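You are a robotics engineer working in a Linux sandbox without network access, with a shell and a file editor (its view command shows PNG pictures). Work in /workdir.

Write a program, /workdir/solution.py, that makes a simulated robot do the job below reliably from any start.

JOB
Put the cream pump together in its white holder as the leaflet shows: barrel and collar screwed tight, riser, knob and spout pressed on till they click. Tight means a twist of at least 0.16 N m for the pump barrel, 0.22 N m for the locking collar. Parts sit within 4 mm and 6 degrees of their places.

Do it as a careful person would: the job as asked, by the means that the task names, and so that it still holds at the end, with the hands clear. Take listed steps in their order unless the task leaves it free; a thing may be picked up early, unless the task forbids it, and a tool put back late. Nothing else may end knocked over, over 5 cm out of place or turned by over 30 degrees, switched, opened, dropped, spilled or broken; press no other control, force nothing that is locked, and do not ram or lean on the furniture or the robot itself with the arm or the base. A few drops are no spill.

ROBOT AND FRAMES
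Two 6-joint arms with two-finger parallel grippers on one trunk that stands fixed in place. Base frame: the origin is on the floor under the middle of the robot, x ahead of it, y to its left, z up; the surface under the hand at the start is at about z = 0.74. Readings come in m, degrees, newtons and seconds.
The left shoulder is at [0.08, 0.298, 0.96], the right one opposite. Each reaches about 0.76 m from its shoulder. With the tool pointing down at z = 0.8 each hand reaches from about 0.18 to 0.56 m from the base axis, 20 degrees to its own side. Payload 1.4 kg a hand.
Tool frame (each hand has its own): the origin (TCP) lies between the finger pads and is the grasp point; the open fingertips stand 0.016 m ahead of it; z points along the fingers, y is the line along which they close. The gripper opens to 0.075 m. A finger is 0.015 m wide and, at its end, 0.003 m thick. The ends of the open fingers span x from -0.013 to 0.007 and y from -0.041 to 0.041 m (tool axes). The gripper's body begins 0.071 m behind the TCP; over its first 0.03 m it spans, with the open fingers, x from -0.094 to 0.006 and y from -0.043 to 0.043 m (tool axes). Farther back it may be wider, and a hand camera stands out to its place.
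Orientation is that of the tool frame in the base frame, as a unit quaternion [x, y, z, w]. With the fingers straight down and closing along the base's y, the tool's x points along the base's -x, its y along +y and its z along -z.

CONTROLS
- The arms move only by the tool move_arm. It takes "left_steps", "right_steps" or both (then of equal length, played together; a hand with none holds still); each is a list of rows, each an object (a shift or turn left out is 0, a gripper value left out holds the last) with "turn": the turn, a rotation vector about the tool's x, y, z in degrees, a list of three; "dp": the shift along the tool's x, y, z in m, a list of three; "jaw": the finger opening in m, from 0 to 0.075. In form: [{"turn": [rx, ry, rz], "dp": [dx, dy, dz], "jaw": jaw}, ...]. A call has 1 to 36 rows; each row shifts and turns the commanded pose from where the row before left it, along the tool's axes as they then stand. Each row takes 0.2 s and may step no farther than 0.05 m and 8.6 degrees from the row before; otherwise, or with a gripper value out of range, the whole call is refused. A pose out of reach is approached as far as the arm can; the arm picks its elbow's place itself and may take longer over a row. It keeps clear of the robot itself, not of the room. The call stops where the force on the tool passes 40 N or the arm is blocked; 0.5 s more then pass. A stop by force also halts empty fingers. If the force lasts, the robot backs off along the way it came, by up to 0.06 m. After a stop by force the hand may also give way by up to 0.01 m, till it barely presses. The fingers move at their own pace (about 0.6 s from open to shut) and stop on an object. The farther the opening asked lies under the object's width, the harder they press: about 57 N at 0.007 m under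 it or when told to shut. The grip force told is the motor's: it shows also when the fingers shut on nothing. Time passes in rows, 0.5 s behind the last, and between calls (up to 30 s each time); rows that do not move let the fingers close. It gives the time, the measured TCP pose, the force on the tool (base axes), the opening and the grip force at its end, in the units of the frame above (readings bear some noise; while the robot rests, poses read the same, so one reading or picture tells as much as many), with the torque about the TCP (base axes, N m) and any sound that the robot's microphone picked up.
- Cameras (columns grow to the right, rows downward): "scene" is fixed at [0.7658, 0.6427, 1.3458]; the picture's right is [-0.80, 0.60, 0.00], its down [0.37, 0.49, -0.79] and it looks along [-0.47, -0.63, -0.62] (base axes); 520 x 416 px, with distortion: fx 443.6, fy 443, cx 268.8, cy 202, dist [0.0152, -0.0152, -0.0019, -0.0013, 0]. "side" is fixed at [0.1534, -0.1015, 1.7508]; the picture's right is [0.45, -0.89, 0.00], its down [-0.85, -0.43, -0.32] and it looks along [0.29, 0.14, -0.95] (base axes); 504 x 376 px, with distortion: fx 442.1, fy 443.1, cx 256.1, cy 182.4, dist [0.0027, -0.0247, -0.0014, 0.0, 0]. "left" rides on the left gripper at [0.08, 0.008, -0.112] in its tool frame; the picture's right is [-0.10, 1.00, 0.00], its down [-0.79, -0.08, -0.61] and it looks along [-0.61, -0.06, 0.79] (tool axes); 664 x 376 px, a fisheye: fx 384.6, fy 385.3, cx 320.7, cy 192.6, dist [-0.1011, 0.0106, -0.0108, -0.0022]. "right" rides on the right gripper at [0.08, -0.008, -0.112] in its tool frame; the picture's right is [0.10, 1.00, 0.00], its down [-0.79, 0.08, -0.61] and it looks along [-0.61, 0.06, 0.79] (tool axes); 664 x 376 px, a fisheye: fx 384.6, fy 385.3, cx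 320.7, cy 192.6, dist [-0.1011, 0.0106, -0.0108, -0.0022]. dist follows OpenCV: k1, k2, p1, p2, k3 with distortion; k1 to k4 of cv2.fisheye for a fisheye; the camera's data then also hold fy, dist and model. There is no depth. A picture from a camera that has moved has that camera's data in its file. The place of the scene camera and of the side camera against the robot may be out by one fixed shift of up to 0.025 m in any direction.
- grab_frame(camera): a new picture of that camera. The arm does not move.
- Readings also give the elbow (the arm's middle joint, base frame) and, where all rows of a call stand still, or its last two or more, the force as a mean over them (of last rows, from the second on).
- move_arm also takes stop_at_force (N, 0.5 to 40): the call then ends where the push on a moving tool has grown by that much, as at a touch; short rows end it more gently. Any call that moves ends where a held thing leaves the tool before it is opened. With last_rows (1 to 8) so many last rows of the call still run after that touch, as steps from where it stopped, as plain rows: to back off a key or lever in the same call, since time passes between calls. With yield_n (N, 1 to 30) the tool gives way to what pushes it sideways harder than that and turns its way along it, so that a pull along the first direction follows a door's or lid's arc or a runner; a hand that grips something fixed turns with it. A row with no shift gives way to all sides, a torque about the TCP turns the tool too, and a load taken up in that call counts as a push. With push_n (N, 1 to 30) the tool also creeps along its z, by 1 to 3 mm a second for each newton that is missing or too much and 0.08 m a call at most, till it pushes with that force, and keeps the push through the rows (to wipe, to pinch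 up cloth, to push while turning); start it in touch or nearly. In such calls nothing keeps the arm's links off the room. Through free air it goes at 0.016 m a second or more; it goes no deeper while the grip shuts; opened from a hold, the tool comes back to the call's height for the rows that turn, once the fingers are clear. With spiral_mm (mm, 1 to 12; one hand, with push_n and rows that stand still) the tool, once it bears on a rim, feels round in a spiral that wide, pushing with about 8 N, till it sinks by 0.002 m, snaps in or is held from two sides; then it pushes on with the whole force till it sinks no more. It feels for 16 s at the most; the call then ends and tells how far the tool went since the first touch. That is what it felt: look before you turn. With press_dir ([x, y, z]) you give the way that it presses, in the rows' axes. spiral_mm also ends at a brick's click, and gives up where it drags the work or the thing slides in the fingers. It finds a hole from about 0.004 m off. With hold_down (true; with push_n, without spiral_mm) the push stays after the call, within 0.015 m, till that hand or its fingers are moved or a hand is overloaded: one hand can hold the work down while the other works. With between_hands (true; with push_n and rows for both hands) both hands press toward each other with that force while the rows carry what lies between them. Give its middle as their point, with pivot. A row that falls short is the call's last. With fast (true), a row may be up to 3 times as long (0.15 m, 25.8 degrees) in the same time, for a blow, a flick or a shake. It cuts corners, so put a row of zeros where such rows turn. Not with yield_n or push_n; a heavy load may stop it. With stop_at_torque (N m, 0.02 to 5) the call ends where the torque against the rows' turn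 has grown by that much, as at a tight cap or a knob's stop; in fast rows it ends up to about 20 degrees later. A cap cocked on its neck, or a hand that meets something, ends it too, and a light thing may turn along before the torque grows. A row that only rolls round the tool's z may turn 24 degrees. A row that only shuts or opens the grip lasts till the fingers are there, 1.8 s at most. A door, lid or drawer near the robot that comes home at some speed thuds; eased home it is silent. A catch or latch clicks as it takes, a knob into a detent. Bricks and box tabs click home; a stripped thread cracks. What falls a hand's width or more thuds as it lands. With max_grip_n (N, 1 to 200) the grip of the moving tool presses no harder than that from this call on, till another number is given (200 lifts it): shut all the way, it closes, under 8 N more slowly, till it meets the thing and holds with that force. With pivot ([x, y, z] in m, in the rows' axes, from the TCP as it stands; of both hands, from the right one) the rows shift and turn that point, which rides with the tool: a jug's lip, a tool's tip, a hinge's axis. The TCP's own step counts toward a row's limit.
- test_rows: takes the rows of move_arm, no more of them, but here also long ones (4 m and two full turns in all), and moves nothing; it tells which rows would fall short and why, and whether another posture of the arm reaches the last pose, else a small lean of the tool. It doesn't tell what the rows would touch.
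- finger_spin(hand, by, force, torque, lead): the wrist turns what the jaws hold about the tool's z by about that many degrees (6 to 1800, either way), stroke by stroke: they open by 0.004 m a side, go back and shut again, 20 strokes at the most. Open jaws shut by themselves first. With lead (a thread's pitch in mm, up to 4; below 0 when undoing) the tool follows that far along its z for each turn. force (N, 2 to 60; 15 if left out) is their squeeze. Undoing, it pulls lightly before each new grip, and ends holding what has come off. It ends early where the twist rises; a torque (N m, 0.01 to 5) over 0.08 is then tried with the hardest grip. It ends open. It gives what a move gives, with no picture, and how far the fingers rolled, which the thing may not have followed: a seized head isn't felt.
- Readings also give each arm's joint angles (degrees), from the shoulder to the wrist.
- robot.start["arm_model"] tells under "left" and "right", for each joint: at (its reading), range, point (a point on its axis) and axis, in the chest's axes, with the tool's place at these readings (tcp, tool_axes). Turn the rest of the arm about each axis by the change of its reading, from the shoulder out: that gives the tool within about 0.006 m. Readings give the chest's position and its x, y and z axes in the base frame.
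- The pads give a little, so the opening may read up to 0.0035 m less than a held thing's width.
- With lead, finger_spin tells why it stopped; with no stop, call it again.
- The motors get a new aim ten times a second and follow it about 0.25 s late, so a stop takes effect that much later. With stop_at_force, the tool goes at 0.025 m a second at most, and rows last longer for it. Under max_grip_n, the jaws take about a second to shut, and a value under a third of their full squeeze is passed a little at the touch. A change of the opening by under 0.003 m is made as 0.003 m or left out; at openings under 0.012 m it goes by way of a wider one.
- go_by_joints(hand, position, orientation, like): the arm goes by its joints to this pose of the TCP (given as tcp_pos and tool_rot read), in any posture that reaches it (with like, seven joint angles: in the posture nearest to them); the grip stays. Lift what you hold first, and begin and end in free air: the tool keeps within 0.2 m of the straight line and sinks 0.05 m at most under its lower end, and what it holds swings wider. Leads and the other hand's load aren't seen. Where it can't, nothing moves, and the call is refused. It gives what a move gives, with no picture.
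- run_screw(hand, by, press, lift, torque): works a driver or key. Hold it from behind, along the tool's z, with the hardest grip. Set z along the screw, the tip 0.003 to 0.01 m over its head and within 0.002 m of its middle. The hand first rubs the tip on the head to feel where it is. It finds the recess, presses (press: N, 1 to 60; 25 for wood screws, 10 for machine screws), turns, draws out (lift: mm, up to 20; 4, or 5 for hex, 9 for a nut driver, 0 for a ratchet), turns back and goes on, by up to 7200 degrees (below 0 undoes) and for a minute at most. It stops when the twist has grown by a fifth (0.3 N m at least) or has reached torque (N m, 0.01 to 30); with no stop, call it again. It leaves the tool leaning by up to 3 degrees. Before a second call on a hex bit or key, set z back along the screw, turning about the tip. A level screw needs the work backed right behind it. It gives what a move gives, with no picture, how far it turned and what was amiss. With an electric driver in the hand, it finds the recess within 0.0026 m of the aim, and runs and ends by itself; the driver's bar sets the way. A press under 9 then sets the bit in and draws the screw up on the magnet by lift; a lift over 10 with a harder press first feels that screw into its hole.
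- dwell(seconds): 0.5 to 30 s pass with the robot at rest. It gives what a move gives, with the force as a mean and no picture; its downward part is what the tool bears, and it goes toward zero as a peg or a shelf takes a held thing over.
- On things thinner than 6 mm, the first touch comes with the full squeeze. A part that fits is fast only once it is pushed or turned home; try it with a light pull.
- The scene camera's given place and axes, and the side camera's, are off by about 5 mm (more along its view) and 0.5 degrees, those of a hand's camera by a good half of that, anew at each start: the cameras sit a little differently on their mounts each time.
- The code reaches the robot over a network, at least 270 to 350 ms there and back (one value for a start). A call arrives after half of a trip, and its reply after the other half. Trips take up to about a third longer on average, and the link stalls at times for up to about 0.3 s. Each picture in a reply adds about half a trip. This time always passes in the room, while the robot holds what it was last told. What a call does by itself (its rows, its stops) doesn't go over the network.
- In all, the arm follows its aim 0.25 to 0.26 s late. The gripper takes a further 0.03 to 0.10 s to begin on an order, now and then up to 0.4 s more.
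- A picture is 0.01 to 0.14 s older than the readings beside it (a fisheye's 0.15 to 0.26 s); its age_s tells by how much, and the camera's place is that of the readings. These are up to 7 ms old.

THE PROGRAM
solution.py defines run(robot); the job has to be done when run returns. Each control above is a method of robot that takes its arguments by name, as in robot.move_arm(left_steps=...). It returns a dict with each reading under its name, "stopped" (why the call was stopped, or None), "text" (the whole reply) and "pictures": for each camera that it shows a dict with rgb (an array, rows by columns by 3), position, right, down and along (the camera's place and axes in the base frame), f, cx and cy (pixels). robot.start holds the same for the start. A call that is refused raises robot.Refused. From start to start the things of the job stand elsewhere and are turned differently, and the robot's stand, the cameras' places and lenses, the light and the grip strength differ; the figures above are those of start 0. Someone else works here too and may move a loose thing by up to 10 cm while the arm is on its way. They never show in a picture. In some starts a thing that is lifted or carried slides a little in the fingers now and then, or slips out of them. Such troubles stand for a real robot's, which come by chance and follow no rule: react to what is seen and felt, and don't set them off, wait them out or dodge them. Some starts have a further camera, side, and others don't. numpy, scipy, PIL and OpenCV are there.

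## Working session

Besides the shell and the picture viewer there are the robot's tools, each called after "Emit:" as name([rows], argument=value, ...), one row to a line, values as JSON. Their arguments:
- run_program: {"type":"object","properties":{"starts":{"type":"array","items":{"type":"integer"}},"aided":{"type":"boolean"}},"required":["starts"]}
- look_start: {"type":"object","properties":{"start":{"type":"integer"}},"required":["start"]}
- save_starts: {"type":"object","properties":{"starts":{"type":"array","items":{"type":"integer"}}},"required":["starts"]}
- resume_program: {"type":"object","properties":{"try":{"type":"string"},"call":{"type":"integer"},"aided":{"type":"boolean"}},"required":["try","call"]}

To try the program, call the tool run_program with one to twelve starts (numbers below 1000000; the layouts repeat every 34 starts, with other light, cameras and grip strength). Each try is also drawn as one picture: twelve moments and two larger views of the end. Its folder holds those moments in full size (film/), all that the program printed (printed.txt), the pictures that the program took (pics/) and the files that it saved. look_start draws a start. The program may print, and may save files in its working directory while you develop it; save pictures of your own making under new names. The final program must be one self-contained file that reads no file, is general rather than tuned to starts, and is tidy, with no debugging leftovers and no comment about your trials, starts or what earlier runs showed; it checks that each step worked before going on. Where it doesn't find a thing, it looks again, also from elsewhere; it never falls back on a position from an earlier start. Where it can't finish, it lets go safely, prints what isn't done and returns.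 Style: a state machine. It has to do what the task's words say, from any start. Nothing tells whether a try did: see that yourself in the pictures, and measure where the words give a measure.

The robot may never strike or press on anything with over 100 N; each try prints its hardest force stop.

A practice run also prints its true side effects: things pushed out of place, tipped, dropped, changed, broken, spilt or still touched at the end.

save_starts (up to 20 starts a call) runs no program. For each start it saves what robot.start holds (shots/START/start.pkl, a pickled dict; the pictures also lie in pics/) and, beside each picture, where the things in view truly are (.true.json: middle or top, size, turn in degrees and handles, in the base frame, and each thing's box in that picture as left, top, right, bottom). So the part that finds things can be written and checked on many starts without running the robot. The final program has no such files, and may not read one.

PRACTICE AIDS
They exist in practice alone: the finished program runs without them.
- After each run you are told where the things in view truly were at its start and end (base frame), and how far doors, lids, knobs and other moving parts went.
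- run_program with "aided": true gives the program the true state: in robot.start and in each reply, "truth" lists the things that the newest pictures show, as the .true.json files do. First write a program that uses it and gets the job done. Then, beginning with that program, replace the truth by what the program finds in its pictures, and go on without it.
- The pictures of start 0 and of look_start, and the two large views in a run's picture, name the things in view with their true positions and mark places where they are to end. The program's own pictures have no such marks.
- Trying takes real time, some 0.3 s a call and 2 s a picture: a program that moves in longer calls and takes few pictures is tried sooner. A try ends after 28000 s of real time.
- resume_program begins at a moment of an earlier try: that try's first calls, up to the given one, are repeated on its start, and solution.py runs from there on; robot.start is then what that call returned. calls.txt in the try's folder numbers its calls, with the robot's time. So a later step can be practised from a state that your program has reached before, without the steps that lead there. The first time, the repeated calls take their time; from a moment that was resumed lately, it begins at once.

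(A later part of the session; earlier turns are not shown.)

```bash
cd /workdir && ls && wc -l src/*.py
```

```text
build.sh
dev
kin.py
pics
runs
shots
solution.py
src
start0
tmp
truth.py
up.py
   105 src/00_head.py
   205 src/10_shapes.py
    58 src/15_models.py
   136 src/20_camera.py
    78 src/25_fit.py
   216 src/30_belief.py
   106 src/35_hand.py
    74 src/38_terrain.py
   119 src/40_world.py
   215 src/50_arm.py
   129 src/55_grasp.py
   367 src/60_search.py
    32 src/65_steps.py
   155 src/68_plan.py
   164 src/70_cell.py
   256 src/72_join.py
   151 src/80_job.py
  2566 total
```

```bash
cd /workdir && ls runs | tail -30; ls -la runs/051_start108; tail -20 runs/051_start108/notes.txt; tail -5 runs/051_start108/calls.txt; cat dev/log.py
```

```text
041_start106
041_start107
041_start111
041_start116
041_start127
041_start129
041_start131
041_start133
042_start131
043_start104
044_start104
045_start104
046_start104
047_start104
048_start104
049_start103
050_start131
051_start108
051_start109
051_start110
051_start112
051_start113
051_start114
051_start115
051_start122
051_start123
051_start125
051_start130
051_start132
replay
total 1560
drwxr-xr-x   4 agent agent    4096 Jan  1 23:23 .
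drwxr-xr-x 145 agent agent    4096 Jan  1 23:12 ..
-rw-r--r--   1 agent agent    3049 Jan  1  1970 calls.txt
-rw-r--r--   1 agent agent       0 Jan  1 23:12 fault.txt
drwxr-xr-x   2 agent agent    4096 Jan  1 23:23 film
-rw-r--r--   1 agent agent 1425870 Jan  1  1970 film.png
-rw-r--r--   1 agent agent    5610 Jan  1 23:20 notes.txt
drwxr-xr-x   2 agent agent    4096 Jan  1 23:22 pics
-rw-r--r--   1 agent agent      90 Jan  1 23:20 printed.txt
-rw-r--r--   1 agent agent  131878 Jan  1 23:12 solution.py
121     look r second ball 0.58/14 second ball [519.  -8. 748.] t0 y0
124   < grip strain [0.9 1.  1.5] F [4. 2. 1.] gap 12.0 off [-0.2  0.4 -0.2 -1.3 -0.7 -0.9]
126     look r second ball 0.60/9 [  41.8 -155.    -7.3    1.4    0.1   19.4]
126 == insert second ball t=274 cpu=58 mem=379
128     look r second ball 0.54/9 [  41.8 -155.2   -7.2    0.5    0.2   20.4]
129     look r body 0.59/78 second ball 0.55/9 [-0.6 -0.4 90.  34.5 -3.6 56.4]
133     look r body 0.59/77 second ball 0.59/10 [ 0.4  0.1 90.  34.5  0.9 49.8]
137     look r body 0.59/78 second ball 0.62/9 [ 0.3  0.  90.1 33.8  1.9 50.3]
141     look r body 0.60/75 second ball 0.57/9 [ 0.   0.2 90.1 34.6  0.2 48.7]
141   < align None [ 0.1  0.1  0.   0.2  0.4 40.7] strain [0.1 0.2 0.1] F [-1.  0. -3.] gap 12.0
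141   < offer None [ 0.1  0.1  0.   0.2  0.4 40.7] strain [0.1 0.2 0.1] F [-1.  0. -3.] gap 12.0
143   < lower True [ 0.1  0.1  0.  -0.4 -0.5 36.2] strain [-0.5 -0.6  2.1] F [-1. -0.  3.] gap 12.0
143 == fasten second ball t=294 cpu=59 mem=379
143 == check second ball t=294 cpu=59 mem=379
147   < watch right True
148     look r body 0.60/124 body [ 438. -101.  769.] t1 y-90
148   < measure True [0. 0. 0. 0. 0. 0.] strain [-1.4 -1.   0.3] F [-4. -4.  2.] gap 75.0
148 == advance second ball t=303 cpu=61 mem=379
148 PRINT The second ball is in place.
148 == plan barrel t=303 cpu=61 mem=379
144 294.8 s move_arm
145 296.0 s move_arm
146 297.7 s move_arm
147 303.1 s move_arm
148 303.5 s grab_frame
# ---- dev logging wrapper ----
import sys,functools,faulthandler,resource
def rel(a,b): return (to_twist(inverse(a)@b)/spread(1,1)).round(1)
VERBOSE=False
def note(*a):
    LOG.append(('note',CALLS[0],' '.join(map(str,a))))
_print=print
def save_notes(): open('notes.txt','w').write(''.join('%d %s\n'%e[1:] for e in LOG if e[0]=='note'))
def print(*a):
    if isinstance(sys.exc_info()[1],(ValueError,cv2.error)): a+=(traceback.format_exc()[-700:],)
    note('PRINT',*a); _print(CALLS[0],*a)
def wrap(cls,name,pre=None,post=None):
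    f=getattr(cls,name)
    @functools.wraps(f)
    def g(self,*a,**k):
        if pre: pre(self,*a,**k)
        r=f(self,*a,**k)
        if post: post(r,self,*a,**k)
        return r
    setattr(cls,name,g)
def tilt(t): return angle_between(t[:3,2],-EZ)/DEG
def where(t): p=t.pose(); return '%s %s t%.0f y%.0f'%(t.name,(t.centre()*1e3).round(),angle_between(p[:3,2],EZ)/DEG,heading(p[:3,0])/DEG) if t.known else t.name+' UNKNOWN'
class Pk(pickle.Pickler):
    def persistent_id(s,o):
        if isinstance(o,Spy): return 'ROBOT'
        if isinstance(o,type) and o.__name__=='Refused': return 'REFUSED'
        if isinstance(o,(Shape,Step)) or (isinstance(o,type) and o.__module__==Shape.__module__):
            for k,v in globals().items():
                if v is o: return k
            for i,v in enumerate(STEPS):
                if v is o: return 'STEPS[%d]'%i
        return None
def freeze(job,state):
    import io
    for a in job.fitter.arms.values(): a.reply={k:v for k,v in a.reply.items() if k!='pictures'}
    b=io.BytesIO(); Pk(b).dump(job); LOG.append(('snap',CALLS[0],state,b.getvalue()))
def thaw(data,robot):
    import io
    class U(pickle.Unpickler):
        def persistent_load(s,k): return robot if k=='ROBOT' else robot.Refused if k=='REFUSED' else eval(k)
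        def find_class(s,m,n): return globals()[n] if n in globals() and not m.startswith(('numpy','builtins')) else super().find_class(m,n)
    return U(io.BytesIO(data)).load()
def state_pre(name):
    def pre(job):
        note('==',name,job.step.part if job.steps else '','t=%.0f cpu=%.0f'%(max(a.reply.get('time_s',0) for a in job.fitter.arms.values()),time.process_time()),'mem=%d'%(resource.getrusage(resource.RUSAGE_SELF).ru_maxrss/1024))
        if name in ('plan','survey'): save_notes()
        if name in ('plan','insert','fasten','check','survey','recover'): freeze(job,name)
    return pre
for _n,_f in list(vars(Job).items()):
    if callable(_f) and _n not in ('__init__','run','free_hands') and _f.__code__.co_argcount==1: wrap(Job,_n,state_pre(_n))
def plan_post(r,job):
    c=job.carry
    if c: note('  plan',where(job.thing),'|',c.hand.name,'cost %.1f'%c.cost,'at',c.grasp.point*1e3,'tilt %.0f>%.0f'%(tilt(job.thing.pose()@c.grasp.tool),tilt(c.goal@c.grasp.tool)),'seat' if c.to_seat else ('to',(c.goal[:3,3]*1e3).round(),c.goal[2,2].round(1)))
wrap(Job,'plan',None,plan_post)
wrap(Handler,'survey',None,lambda r,s,*a,**k:[note('    ',where(t)) for t in s.things.values()])
def learn_post(r,w,view,*things):
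    note('    look',view.hand.name[0],*['%s %.2f/%.0f'%(t.name,f.share,f.expected) for t,f in zip(things,r)],rel(things[0].pose(),things[-1].pose()) if len(things)>1 else rel(np.eye(4),things[0].local) if things and things[0].held() else where(things[0]) if things else '')
wrap(World,'learn',None,learn_post)
wrap(Handler,'sees',None,lambda r,*a,**k: r or note('    NOT SEEN'))
def arm_state(arm): return 'strain %s F %s gap %.1f'%((arm.strain()/MM).round(1),arm.force().round(),arm.hand.gap*1e3)
def seat_state(s,arm,step): return '%s %s'%(rel(s.seat_of(step),s.things[step.part].pose()),arm_state(arm))
for _n in ('align','offer','lower','feel','peck','screw','press','measure'):
    wrap(Fitter,_n,(lambda n:lambda s,arm,step,*a,**k:note('  >',n,seat_state(s,arm,step)) if n in ('feel','peck') else None)(_n),(lambda n:lambda r,s,arm,step,*a,**k:note('  <',n,r,seat_state(s,arm,step)))(_n))
wrap(Handler,'grip',None,lambda r,s,arm,thing,grasp:note('  < grip',arm_state(arm),'off',rel(inverse(grasp.tool),thing.local)))
wrap(Handler,'watch',None,lambda r,s,arm,*a,**k:note('  < watch',arm.name,r))
wrap(Arm,'torque_about',None,lambda r,arm,p:LOG.append(('torque',CALLS[0],r)))
RESUME=None
def run(robot):
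    robot=Spy(robot); faulthandler.enable(open('fault.txt','w'))
    try:
        if RESUME:
            L=pickle.load(open(f'/workdir/runs/{RESUME[0]}/log.pkl','rb')); e=[e for e in L if e[0]=='snap' and e[1]==RESUME[1] and e[2]==RESUME[2]][0]
            job=thaw(e[3],robot); CALLS[0]=RESUME[1]; del L
            job.start=getattr(job,RESUME[2])
        else: job=Job(robot)
        job.PATIENCE=3; job.run()
    except BaseException: print(traceback.format_exc()[-900:])
    save_log(); save_notes()
```

```bash
cd /workdir && cat src/00_head.py src/38_terrain.py src/55_grasp.py src/65_steps.py src/68_plan.py
```

```text
"""Assembles the cream pump in its holder.

The hand cameras find the parts by matching the edges of their known shapes. One Kalman filter
holds the poses of all things together with the errors of the arms and of the camera mounts. A
state machine takes the parts in the leaflet's order, and checks each one before it goes on.
"""
import itertools
from dataclasses import dataclass
from functools import lru_cache

import cv2
import numpy as np
from scipy.linalg import block_diag
from scipy.spatial import ConvexHull
from scipy.spatial.transform import Rotation

MM = 0.001
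DEG = np.pi / 180
TABLE = 0.74
EX, EY, EZ = np.eye(3)


# ---------------------------------------------------------------------------------------------
# Poses are 4 x 4 matrices. A twist is a small turn (3) and a shift (3) in a pose's own axes.
# ---------------------------------------------------------------------------------------------

def pose(turn=None, shift=None):
    result = np.eye(4)
    if turn is not None:
        result[:3, :3] = turn
    if shift is not None:
        result[:3, 3] = shift
    return result


def shifted(x=0.0, y=0.0, z=0.0):
    return pose(shift=(x, y, z))


def turned(axis, angle):
    return pose(cv2.Rodrigues(np.asarray(axis, float) * angle)[0])


def inverse(frame):
    return pose(frame[:3, :3].T, -frame[:3, :3].T @ frame[:3, 3])


def carry(frame, points):
    return np.asarray(points, float) @ frame[:3, :3].T + frame[:3, 3]


def carry_all(frames, points):
    return points @ frames[:, :3, :3].transpose(0, 2, 1) + frames[:, None, :3, 3]


def from_twist(twist):
    return pose(cv2.Rodrigues(np.array(twist[:3], float))[0], twist[3:])


def to_twist(frame):
    return np.r_[Rotation.from_matrix(frame[:3, :3]).as_rotvec(), frame[:3, 3]]


def adjoint(frame):
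    """Takes a twist in the axes of `frame` to the axes that `frame` is given in."""
    result = np.zeros((6, 6))
    result[:3, :3] = result[3:, 3:] = frame[:3, :3]
    result[3:, :3] = np.cross(frame[:3, 3], frame[:3, :3].T).T
    return result


def length(vectors):
    return np.sqrt((np.asarray(vectors) ** 2).sum(-1))


def unit(vectors):
    return vectors / (length(vectors)[..., None] + 1e-12)


def angle_between(a, b):
    return np.arctan2(length(np.cross(a, b)), np.dot(a, b))


def swing(a, b):
    """The shortest turn that takes direction a to direction b."""
    return turned(unit(np.cross(a, b)), angle_between(a, b))


def heading(vector):
    return np.arctan2(vector[1], vector[0])


def wrapped(angle):
    return (angle + np.pi) % (2 * np.pi) - np.pi


def blend(start, end, share):
    return start @ from_twist(to_twist(inverse(start) @ end) * share)


def about(point, turn):
    """A turn about a point of the base frame."""
    return shifted(*point) @ turn @ shifted(*-np.asarray(point))


class Terrain:
    """The height of all that stands in the way, on a grid, widened by several margins."""
    MARGINS = (1, 2, 4, 7, 12, 20, 32)

    def __init__(self, pieces, beneath=None, widest=MARGINS[-1]):
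        points = np.clip(np.vstack([carry(place, shape.skin)[:, :2] for shape, place in pieces]),
                         (0.04, -0.7), (0.86, 0.7))
        self.beneath, self.corner = beneath, (points.min(0) - 0.04).round(3)
        self.size = np.rint((points.max(0) + 0.04 - self.corner) / MM).astype(int)
        heights = np.full(self.size, TABLE, np.float32)
        for shape, place in pieces:
            self.stamp(heights, shape, place)
        kernels = [cv2.getStructuringElement(kind, (3, 3)) for kind in (cv2.MORPH_RECT, cv2.MORPH_CROSS)]
        levels = []
        for margin in range(1, widest + 1):
            heights = cv2.dilate(heights, kernels[margin % 2])
            if margin in self.MARGINS:
                levels.append(heights)
        self.levels = cv2.merge(levels).reshape(-1, len(levels))

    def cells(self, points):
        return np.clip(np.rint((points[..., :2] - self.corner) / MM).astype(int), 0, self.size - 1)

    def stamp(self, heights, shape, place):
        cells = self.cells(carry(place, shape.skin))
        low, high = np.maximum(cells.min(0) - 2, 0), np.minimum(cells.max(0) + 3, self.size)
        coarse = 1 if shape.step < 5 * MM else 3
        grid = np.moveaxis(np.mgrid[low[0]:high[0]:coarse, low[1]:high[1]:coarse], 0, -1)
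        sky = place[:3, 3] + 1000 * EZ
        floor = np.pad(grid.reshape(-1, 2) * MM + self.corner, ((0, 0), (0, 1)))
        eye, rays = carry(inverse(place), sky), (floor - sky) @ place[:3, :3] / sky[2]
        depth = np.full(len(rays), np.inf)
        for solid in shape.solids:
            enter, leave = solid.crossing(eye, rays)
            depth = np.where(enter < leave, np.minimum(depth, enter), depth)
        for cut in shape.cuts if shape in (HOLDER, COVER) else ():
            enter, leave = cut.crossing(eye, rays)
            depth = np.where(enter < leave, np.maximum(depth, leave), depth)
        tops = (sky[2] - depth).reshape(grid.shape[:2]).repeat(coarse, 0).repeat(coarse, 1)
        patch = heights[low[0]:high[0], low[1]:high[1]]
        np.maximum(patch, tops[:patch.shape[0], :patch.shape[1]], out=patch)

    def floors(self, points):
        """For each margin, the highest top within it of each point."""
        cells = self.cells(points)
        tops = self.levels.take(cells[..., 0] * self.size[1] + cells[..., 1], 0)
        return np.maximum(tops, self.beneath.floors(points)) if self.beneath else tops

    def clearance(self, points):
        room = points[..., 2:].astype(np.float32) - self.floors(points)
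        return np.minimum(room, np.float32(MM) * np.array(self.MARGINS, np.float32)).max(-1)

    def room(self, hand, postures, gap, load=None):
        """For each posture, the least clearance of the arm beyond what its parts need. `load` is
        a shape with its pose in the hand."""
        if not len(postures):
            return np.zeros(0)
        pieces = hand.pieces(postures, gap)
        tools = pieces[0][1]
        clouds = [(shape.skin, places) for shape, places in pieces]
        clouds += [(FINGERTIPS[side], tools @ shifted(y=side * gap / 2)) for side in FINGERTIPS]
        least = np.full(len(postures), np.inf)
        for points, places in clouds:
            alive = least > -3 * MM
            need = 0.05 * length(carry_all(places[:1], points)[0] - carry(tools[0], 0.01 * EZ))
            need = np.minimum(np.maximum(need - 0.025 * gap, 0), 12 * MM)
            spare = self.clearance(carry_all(places[alive], points)) - need
            least[alive] = np.minimum(least[alive], spare.min(1))
        if load:
            points = carry_all(tools @ load[1], load[0].skin)
            least = np.minimum(least, self.clearance(points).min(1))
        return least


# ---------------------------------------------------------------------------------------------
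# Choosing grasps and viewpoints.
# ---------------------------------------------------------------------------------------------

@dataclass(frozen=True)
class Grip:
    """A place to hold a part by (millimetres): round about its z, or flat across its y, which `yaw`
    turns about z."""
    point: tuple
    width: float
    cost: float = 0
    round: bool = True
    yaw: float = 0


GRIPS = {
    BODY: (Grip((RISER_X, 0, 33), 31.8, 0.3), Grip((8, 0, 16), 36, round=False)),
    BALL: (Grip((0, 0, 7), 14),),
    BARREL: (Grip((0, 0, 70), 41.2), Grip((0, 0, 50), 41.2, 0.1), Grip((0, 0, 25), 41.2, 1.5)),
    RISER: (Grip((0, 0, 94), 22), Grip((0, 0, 65), 22, 0.1), Grip((0, 0, 35), 22, 1.5)),
    SPRING: (Grip((0, 0, 45), 24), Grip((0, 0, 32), 24, 0.3), Grip((0, 0, 14), 24, 1.5)),
    PLUNGER: (Grip((0, 0, 53), 13.9), Grip((0, 0, 40), 13.9, 0.3), Grip((0, 0, 7), 25.6, 1.5)),
    COVER: (Grip((3, 0, 8), 56.2, round=False), Grip((-25, 0, 8), 56.2, 0.5, False),
            Grip((30, 0, 8), 56.2, 0.5, False), Grip((-52, 0, 11), 15, 4, False, 90)),
    COLLAR: (Grip((0, 0, 12), 49.5),),
    KNOB: (Grip((0, 0, 18), 35.3),),
    SPOUT: (Grip((0, 0, 17), 24.4),),
}
SYMMETRIC = BALL, BARREL, RISER, SPRING, PLUNGER, COLLAR, KNOB
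FINGERTIP = 16 * MM
TURNS = 24          # so many grasps in a row differ only by a turn about a round part's z


@dataclass
class Grasp:
    tool: np.ndarray        # in the part's axes
    point: np.ndarray
    width: float
    cost: float
    round: bool

    @property
    def opening(self):
        return min(self.width + 0.012, OPEN)


@lru_cache
def grasps_of(shape):
    grasps, down = [], turned(EY, np.pi)
    depths = {11: 0, 7.5: 0.2, 4.5: 0.6} if shape is not BALL else {4.5: 0, 2.5: 0.5}
    for grip, depth, pitch in itertools.product(GRIPS[shape], depths, range(-170, 181, 10)):
        point = np.array(grip.point) * MM
        lean = down @ turned(EY, pitch * DEG) @ shifted(z=depth * MM - FINGERTIP)
        grasps += [Grasp(shifted(*point) @ turned(EZ, (grip.yaw + azimuth) * DEG) @ lean, point, grip.width * MM,
                         grip.cost + depths[depth], grip.round)
                   for azimuth in range(0, 360, 360 // TURNS if grip.round else 180)]
    return grasps


def rate_grasps(hand, grasps, place, terrain, lift):
    """The cost of each grasp on a part at this pose, where the hand comes and goes from above."""
    tools = place @ np.array([grasp.tool for grasp in grasps])
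    postures = hand.kinematics.solve(tools)
    leeway = np.minimum(hand.leeway(postures), hand.leeway(hand.kinematics.solve(shifted(z=lift) @ tools)))
    tilt, slope = np.arccos(np.clip(-tools[:, 2, 2], -1, 1)), abs(tools[:, 2, 1])
    fine = (leeway > 3 * DEG) & (tilt < 85 * DEG) & (slope < 0.55)
    room, openings = np.full(len(grasps), -1.0), np.array([grasp.opening for grasp in grasps])
    for opening in np.unique(openings[fine]):
        group = fine & (openings == opening)
        room[group] = terrain.room(hand, postures[group], opening)
    shaky = 3 * np.exp((30 - postures[:, 2] / DEG) / 10)       # a stretched arm is hard to steer
    cost = ((tilt / (55 * DEG)) ** 2 + 8 * slope ** 2 + 2 * np.exp(-leeway / (10 * DEG)) + shaky
            + 1.5 * np.exp(-np.maximum(room, -3 * MM) / (2 * MM)) + [grasp.cost / 2 for grasp in grasps])
    return np.where(room > -1.5 * MM, cost, np.inf)


@lru_cache
def camera_rosette():
    """Directions to look along, each with the ways that the camera may be turned on it."""
    sights = np.array([turned(EZ, azimuth * DEG) @ turned(EY, elevation * DEG) @ pose(np.c_[-EY, -EZ, EX])
                       for azimuth in range(0, 360, 15) for elevation in (12, 22, 35, 50, 65, 85)])
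    turns = np.array([turned(EZ, spin * DEG) @ turned(EY, aside * DEG) @ turned(EX, -above * DEG)
                      for spin in range(-180, 180, 30) for aside, above in ((0, 3), (0, 14), (-25, 12), (25, 12))])
    return (sights[:, None] @ turns).reshape(-1, 4, 4), sights[:, :3, 2].repeat(len(turns), 0)


def hidden_by(pieces, eye, points):
    rays = points.reshape(-1, 3) - eye
    depths = [shape.thickness(carry(inverse(place), eye), rays @ place[:3, :3], 0, 1) for shape, place in pieces]
    return (sum(depths, np.zeros(len(rays))) > 0).reshape(points.shape[:-1])


def crosswise(eye, points, slope=0.45):
    """A preference for looking down at these points across another eye's line of sight."""
    theirs = unit((points.mean(0) - eye) * (1, 1, 0))
    return lambda views: 1.5 * ((views @ theirs) / length(views[:, :2])) ** 2 + 4 * (views[:, 2] + slope) ** 2


def viewpoints(world, hand, points, preference, but=(), gap=OPEN):
    """Postures from which a hand's camera sees these points, the best first. `preference` gives
    the cost of looking along each of several directions."""
    centre, reaches = points.mean(0), (0.16, 0.19, 0.23, 0.3)
    cameras, views = (np.concatenate([array] * len(reaches)) for array in camera_rosette())
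    distances = np.repeat(reaches, len(views) // len(reaches))
    cameras[:, :3, 3] = centre - views * distances[:, None]
    postures = hand.kinematics.solve(cameras @ inverse(hand.camera.local))
    leeway = hand.leeway(postures)
    cameras, views, distances, postures, leeway = (array[leeway > 4 * DEG] for array in
                                                   (cameras, views, distances, postures, leeway))
    local = (points - cameras[:, None, :3, 3]) @ cameras[:, :3, :3]
    own = [(shape, inverse(hand.camera.pose()) @ place) for shape, place in hand.pieces(gap=gap)[1:4]]
    hidden = ~hand.lens.shows(hand.lens.project(local), 20) | hidden_by(own, np.zeros(3), local)
    cost = (preference(views) + distances / 0.1 + np.exp(-leeway / (8 * DEG))
            + 0.15 * abs(postures - hand.posture()).max(1)
            + 6 * np.exp(-hand.spacing(postures, world.other(hand)) / 0.02))
    order, chosen = np.argsort(cost + 4 * hidden.mean(1)), {}
    other, terrain = world.other(hand).pieces(), world.terrain()
    other_arm, screens = Terrain(other), other + world.pieces(but)
    for group in np.array_split(order, 1 + len(order) // 1000):
        if len(chosen) < 60:
            group = group[other_arm.room(hand, postures[group], gap) > 18 * MM]
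            for index in group[terrain.room(hand, postures[group], gap) > 8 * MM]:
                eye = cameras[index, :3, 3]
                if tuple(eye) not in chosen and len(chosen) < 60:
                    unseen = hidden[index] | hidden_by(screens, eye, points)
                    chosen[tuple(eye)] = cost[index] + 4 * unseen.mean(), index
    return [postures[index] for _, index in sorted(chosen.values())]


@dataclass(frozen=True)
class Step:
    """One step of the leaflet. Heights are in millimetres above the part's seat."""
    part: str
    base: str           # the thing that it goes on or in
    seat: tuple         # in the axes of the base
    clear: float        # from this height up it is clear of the rest
    low: float          # the hand lowers it to this height
    means: str          # what takes it from there to its seat: "weight", "screw" or "press"
    play: tuple = (0.15, 0.2, 0.7)      # on its seat: degrees, millimetres sideways and in height
    gleam: tuple = ()   # of a part that ends deep within the pump: its shiny top's radius and height

    @property
    def local(self):
        return shifted(*np.multiply(self.seat, MM))


STEPS = (
    Step("body", "holder", (0, 0, 1), 9, 0, "weight", (0.5, 0.6, 0.4)),
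    Step("first ball", "body", (BARREL_X, 0, 14), 16.4, 17, "weight", gleam=(1, 12)),
    Step("second ball", "body", (RISER_X, 0, 8), 33.5, 34, "weight", gleam=(1, 12)),
    Step("barrel", "body", (BARREL_X, 0, 20.2), 10.2, 10, "screw"),
    Step("riser", "body", (RISER_X, 0, 26.4), 15.1, 2, "press"),
    Step("spring", "barrel", (0, 0, 10), 91, 62, "weight", gleam=(11, 54)),
    Step("plunger", "barrel", (0, 0, 64.8), 36.2, 0, "weight", (2, 1, 2)),
    Step("cover", "body", (0, 0, 95), 55, 0, "weight", (5.5, 1, 3)),
    Step("collar", "barrel", (0, 0, 87.6), 52.5, 9, "screw"),
    Step("knob", "plunger", (0, 0, 65.5), 9.5, 2, "press"),
    Step("spout", "riser", (0, 0, 108.6), 12.6, 2, "press"),
)




# ---------------------------------------------------------------------------------------------
# Planning how to bring a part somewhere, if need be by setting it down on the way.
# ---------------------------------------------------------------------------------------------

@dataclass
class Carry:
    """One leg of a part's way: the hand, its grasp, and the part's pose at the end."""
    cost: float
    hand: Hand
    grasp: Grasp
    goal: np.ndarray
    to_seat: bool


class Planner:
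    """A graph whose nodes are poses of one part. Two are linked where one grasp serves in both."""
    LEG = 1.5           # the cost of picking a part up once more

    def __init__(self, world, thing, without=()):
        thing.straighten()
        self.world, self.thing, self.shape = world, thing, thing.shape
        self.hands, self.grasps = list(world.hands.values()), grasps_of(thing.shape)
        self.terrain = world.terrain([thing, *without])
        offset = world.ring_offset(thing)
        self.start = self.rate(thing.pose()) if offset is None else self.rate_in_ring(offset)

    def rate(self, place, lift=0.03):
        """The costs by hand, by grasp, and by the turn about its z that makes no odds to a round part."""
        terrain = Terrain([(self.shape, place)], self.terrain)
        costs = np.array([rate_grasps(hand, self.grasps, place, terrain, lift) for hand in self.hands])
        return costs.reshape(2, -1, TURNS if self.shape in SYMMETRIC else 1)

    def rate_in_ring(self, offset):
        """The fingers get down to a ball in the ring only corner first, closing along the wall."""
        place = self.thing.pose()
        tools = place @ np.array([grasp.tool for grasp in self.grasps])
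        snags = (tools[:, :3, 1] @ offset / (2 * MM)) ** 2 + 40 * (tools[:, 2, 0] + np.sin(20 * DEG)) ** 2
        return self.rate(shifted(z=0.012) @ place) + snags.reshape(-1, TURNS)

    def rate_seat(self, step, seat):
        lowest = step.low if step.means == "weight" else 0
        costs = self.rate(seat @ shifted(z=lowest * MM), (step.clear - lowest + 18) * MM)
        if step.means == "screw":
            stroke = (np.isfinite(costs).sum(-1, keepdims=True) - 1) * 360 / TURNS
            costs = costs + np.where(stroke >= 60, 200 / np.maximum(stroke, 1), np.inf)
        return costs

    def free_spots(self, reach, shunned):
        """Level spots with room for the part, on the table or a board, away from these points."""
        tops, (x, y, _) = self.terrain.floors(BENCH)[..., 1], self.world.things["holder"].centre()
        usable = (BENCH[..., 0] > x - TABLE_EDGE + 0.03) & (BENCH[..., 0] < 0.6) & (abs(BENCH[..., 1] - y) < 0.42)
        room = np.max([cv2.distanceTransform(np.uint8(usable & (abs(tops - level) < 2 * MM)), cv2.DIST_L2, 5) * 4 * MM
                       for level in (TABLE, TABLE + 8 * MM)], 0)
        for point in shunned:
            room[length(BENCH - point[:2]) < 0.13] = 0
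        scores = np.where(room > reach + 8 * MM, np.minimum(room, reach + 0.05) - 0.2 * abs(BENCH[..., 0] - 0.34), -1)
        spots = []
        while len(spots) < 10 and scores.max() > -1:
            spot = np.unravel_index(scores.argmax(), scores.shape)
            spots.append(np.r_[BENCH[spot], tops[spot]])
            scores[length(BENCH - BENCH[spot]) < 0.09] = -1
        return spots

    def stops(self, attitude, shunned=()):
        """Poses in this attitude at which the part can be left, each with its costs."""
        place = resting(self.shape, attitude)
        reach = length(carry(place, self.shape.skin)[:, :2]).max()
        yaws = [0] if self.shape in SYMMETRIC and abs(place[2, 2]) > 0.99 else range(0, 360, 45)
        places = [shifted(*spot) @ turned(EZ, yaw * DEG) @ place for spot in self.free_spots(reach, shunned) for yaw in yaws]
        return [(place, self.rate(place)) for place in places]

    def cheapest(self, goals, stops, to_seat):
        """The first leg of the cheapest way to one of the goals."""
        nodes = goals + stops
        costs = np.array([rated.min(-1) for _, rated in nodes])
        costs += np.reshape([length(place[:2, 3] - self.thing.pose()[:2, 3]) for place, _ in nodes], (-1, 1, 1))
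        remaining = np.r_[np.zeros(len(goals)), np.full(len(stops), np.inf)]
        for _ in range(3):
            onward = (costs + remaining[:, None, None]).min(0)
            remaining = np.minimum(remaining, (costs + onward).min((1, 2)) + self.LEG)
        totals = self.start.min(-1) + costs + remaining[:, None, None]
        node, hand, kind = np.unravel_index(totals.argmin(), totals.shape)
        first, last = (self.grasps[kind * rated.shape[-1] + rated[hand, kind].argmin()]
                       for rated in (self.start, nodes[node][1]))
        goal = nodes[node][0] @ last.tool @ inverse(first.tool)
        return Carry(totals.min(), self.hands[hand], first, goal, to_seat and node < len(goals))

    def to_seat(self, step, seat):
        goals, stops = [(seat, self.rate_seat(step, seat))], []
        best = self.cheapest(goals, stops, True)
        if np.isfinite(self.start).any() and np.isfinite(goals[0][1]).any():
            for attitude, place in enumerate(ATTITUDES[self.shape]):
                if best.cost > (5 if attitude == 0 else 11) and place is not INVERTED:
                    stops += self.stops(attitude)
                    best = self.cheapest(goals, stops, True)
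        return best

    def aside(self, shunned):
        """The way to any spot away from these points."""
        goals = []
        for attitude in range(len(ATTITUDES[self.shape])) if np.isfinite(self.start).any() else ():
            goals += self.stops(attitude, shunned)
            if goals and (best := self.cheapest(goals, [], False)).cost < 12:
                return best
        return None

    def in_place(self, step):
        """The hand and the grasp for fastening the part where it stands."""
        costs = self.rate_seat(step, self.thing.pose()).reshape(2, -1)
        if not np.isfinite(costs).any():
            raise Setback(f"no way to grip the {step.part} in the pump")
        hand, grasp = np.unravel_index(costs.argmin(), costs.shape)
        return self.hands[hand], self.grasps[grasp]


def on_holder(world, thing):
    points = carry(seen(world.things["holder"], thing), thing.shape.skin)
    return (abs(points[:, :2]) < (0.064, 0.035)).all(1).any()


def boxed_in(world, thing):
    """Whether the pump will stand in the way of picking this part up when its turn comes."""
    places = {"holder": world.things["holder"].pose()}
    if length(thing.centre() - places["holder"][:3, 3]) > 0.2:
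        return False
    for step in itertools.takewhile(lambda step: step.part != thing.name, STEPS):
        places[step.part] = places[step.base] @ step.local
    planner = Planner(world, thing, world.loose())
    planner.terrain = Terrain([(SHAPES[name], place) for name, place in places.items()], planner.terrain)
    return planner.rate(thing.pose()).min() > max(planner.start.min() + 1.5, 4)


def choose_carry(world, step, seat):
    """The thing to pick up next for this step, and its way: the part, or what is in its way."""
    part = world.things[step.part]
    others = [thing for thing in world.loose() if thing.known and thing is not part]
    shunned = [world.things["holder"].centre(), part.centre()]
    for thing in others:
        if on_holder(world, thing) or boxed_in(world, thing):
            if way := Planner(world, thing).aside(shunned):
                return thing, way
    if world.ring_offset(part) is not None:     # the hold on it will be too shallow for work
        if way := Planner(world, part).aside(shunned[:1]):
            return part, way
    direct = Planner(world, part).to_seat(step, seat)
    if direct.cost > 16:
        for thing in sorted(others, key=lambda thing: length(shunned - thing.centre()).min())[:4]:
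            if Planner(world, part, [thing]).to_seat(step, seat).cost < direct.cost - 4:
                if way := Planner(world, thing).aside(shunned):
                    return thing, way
    if direct.cost == np.inf or any(on_holder(world, thing) for thing in others):
        raise Setback(f"no way to bring the {step.part}")
    return part, direct
```

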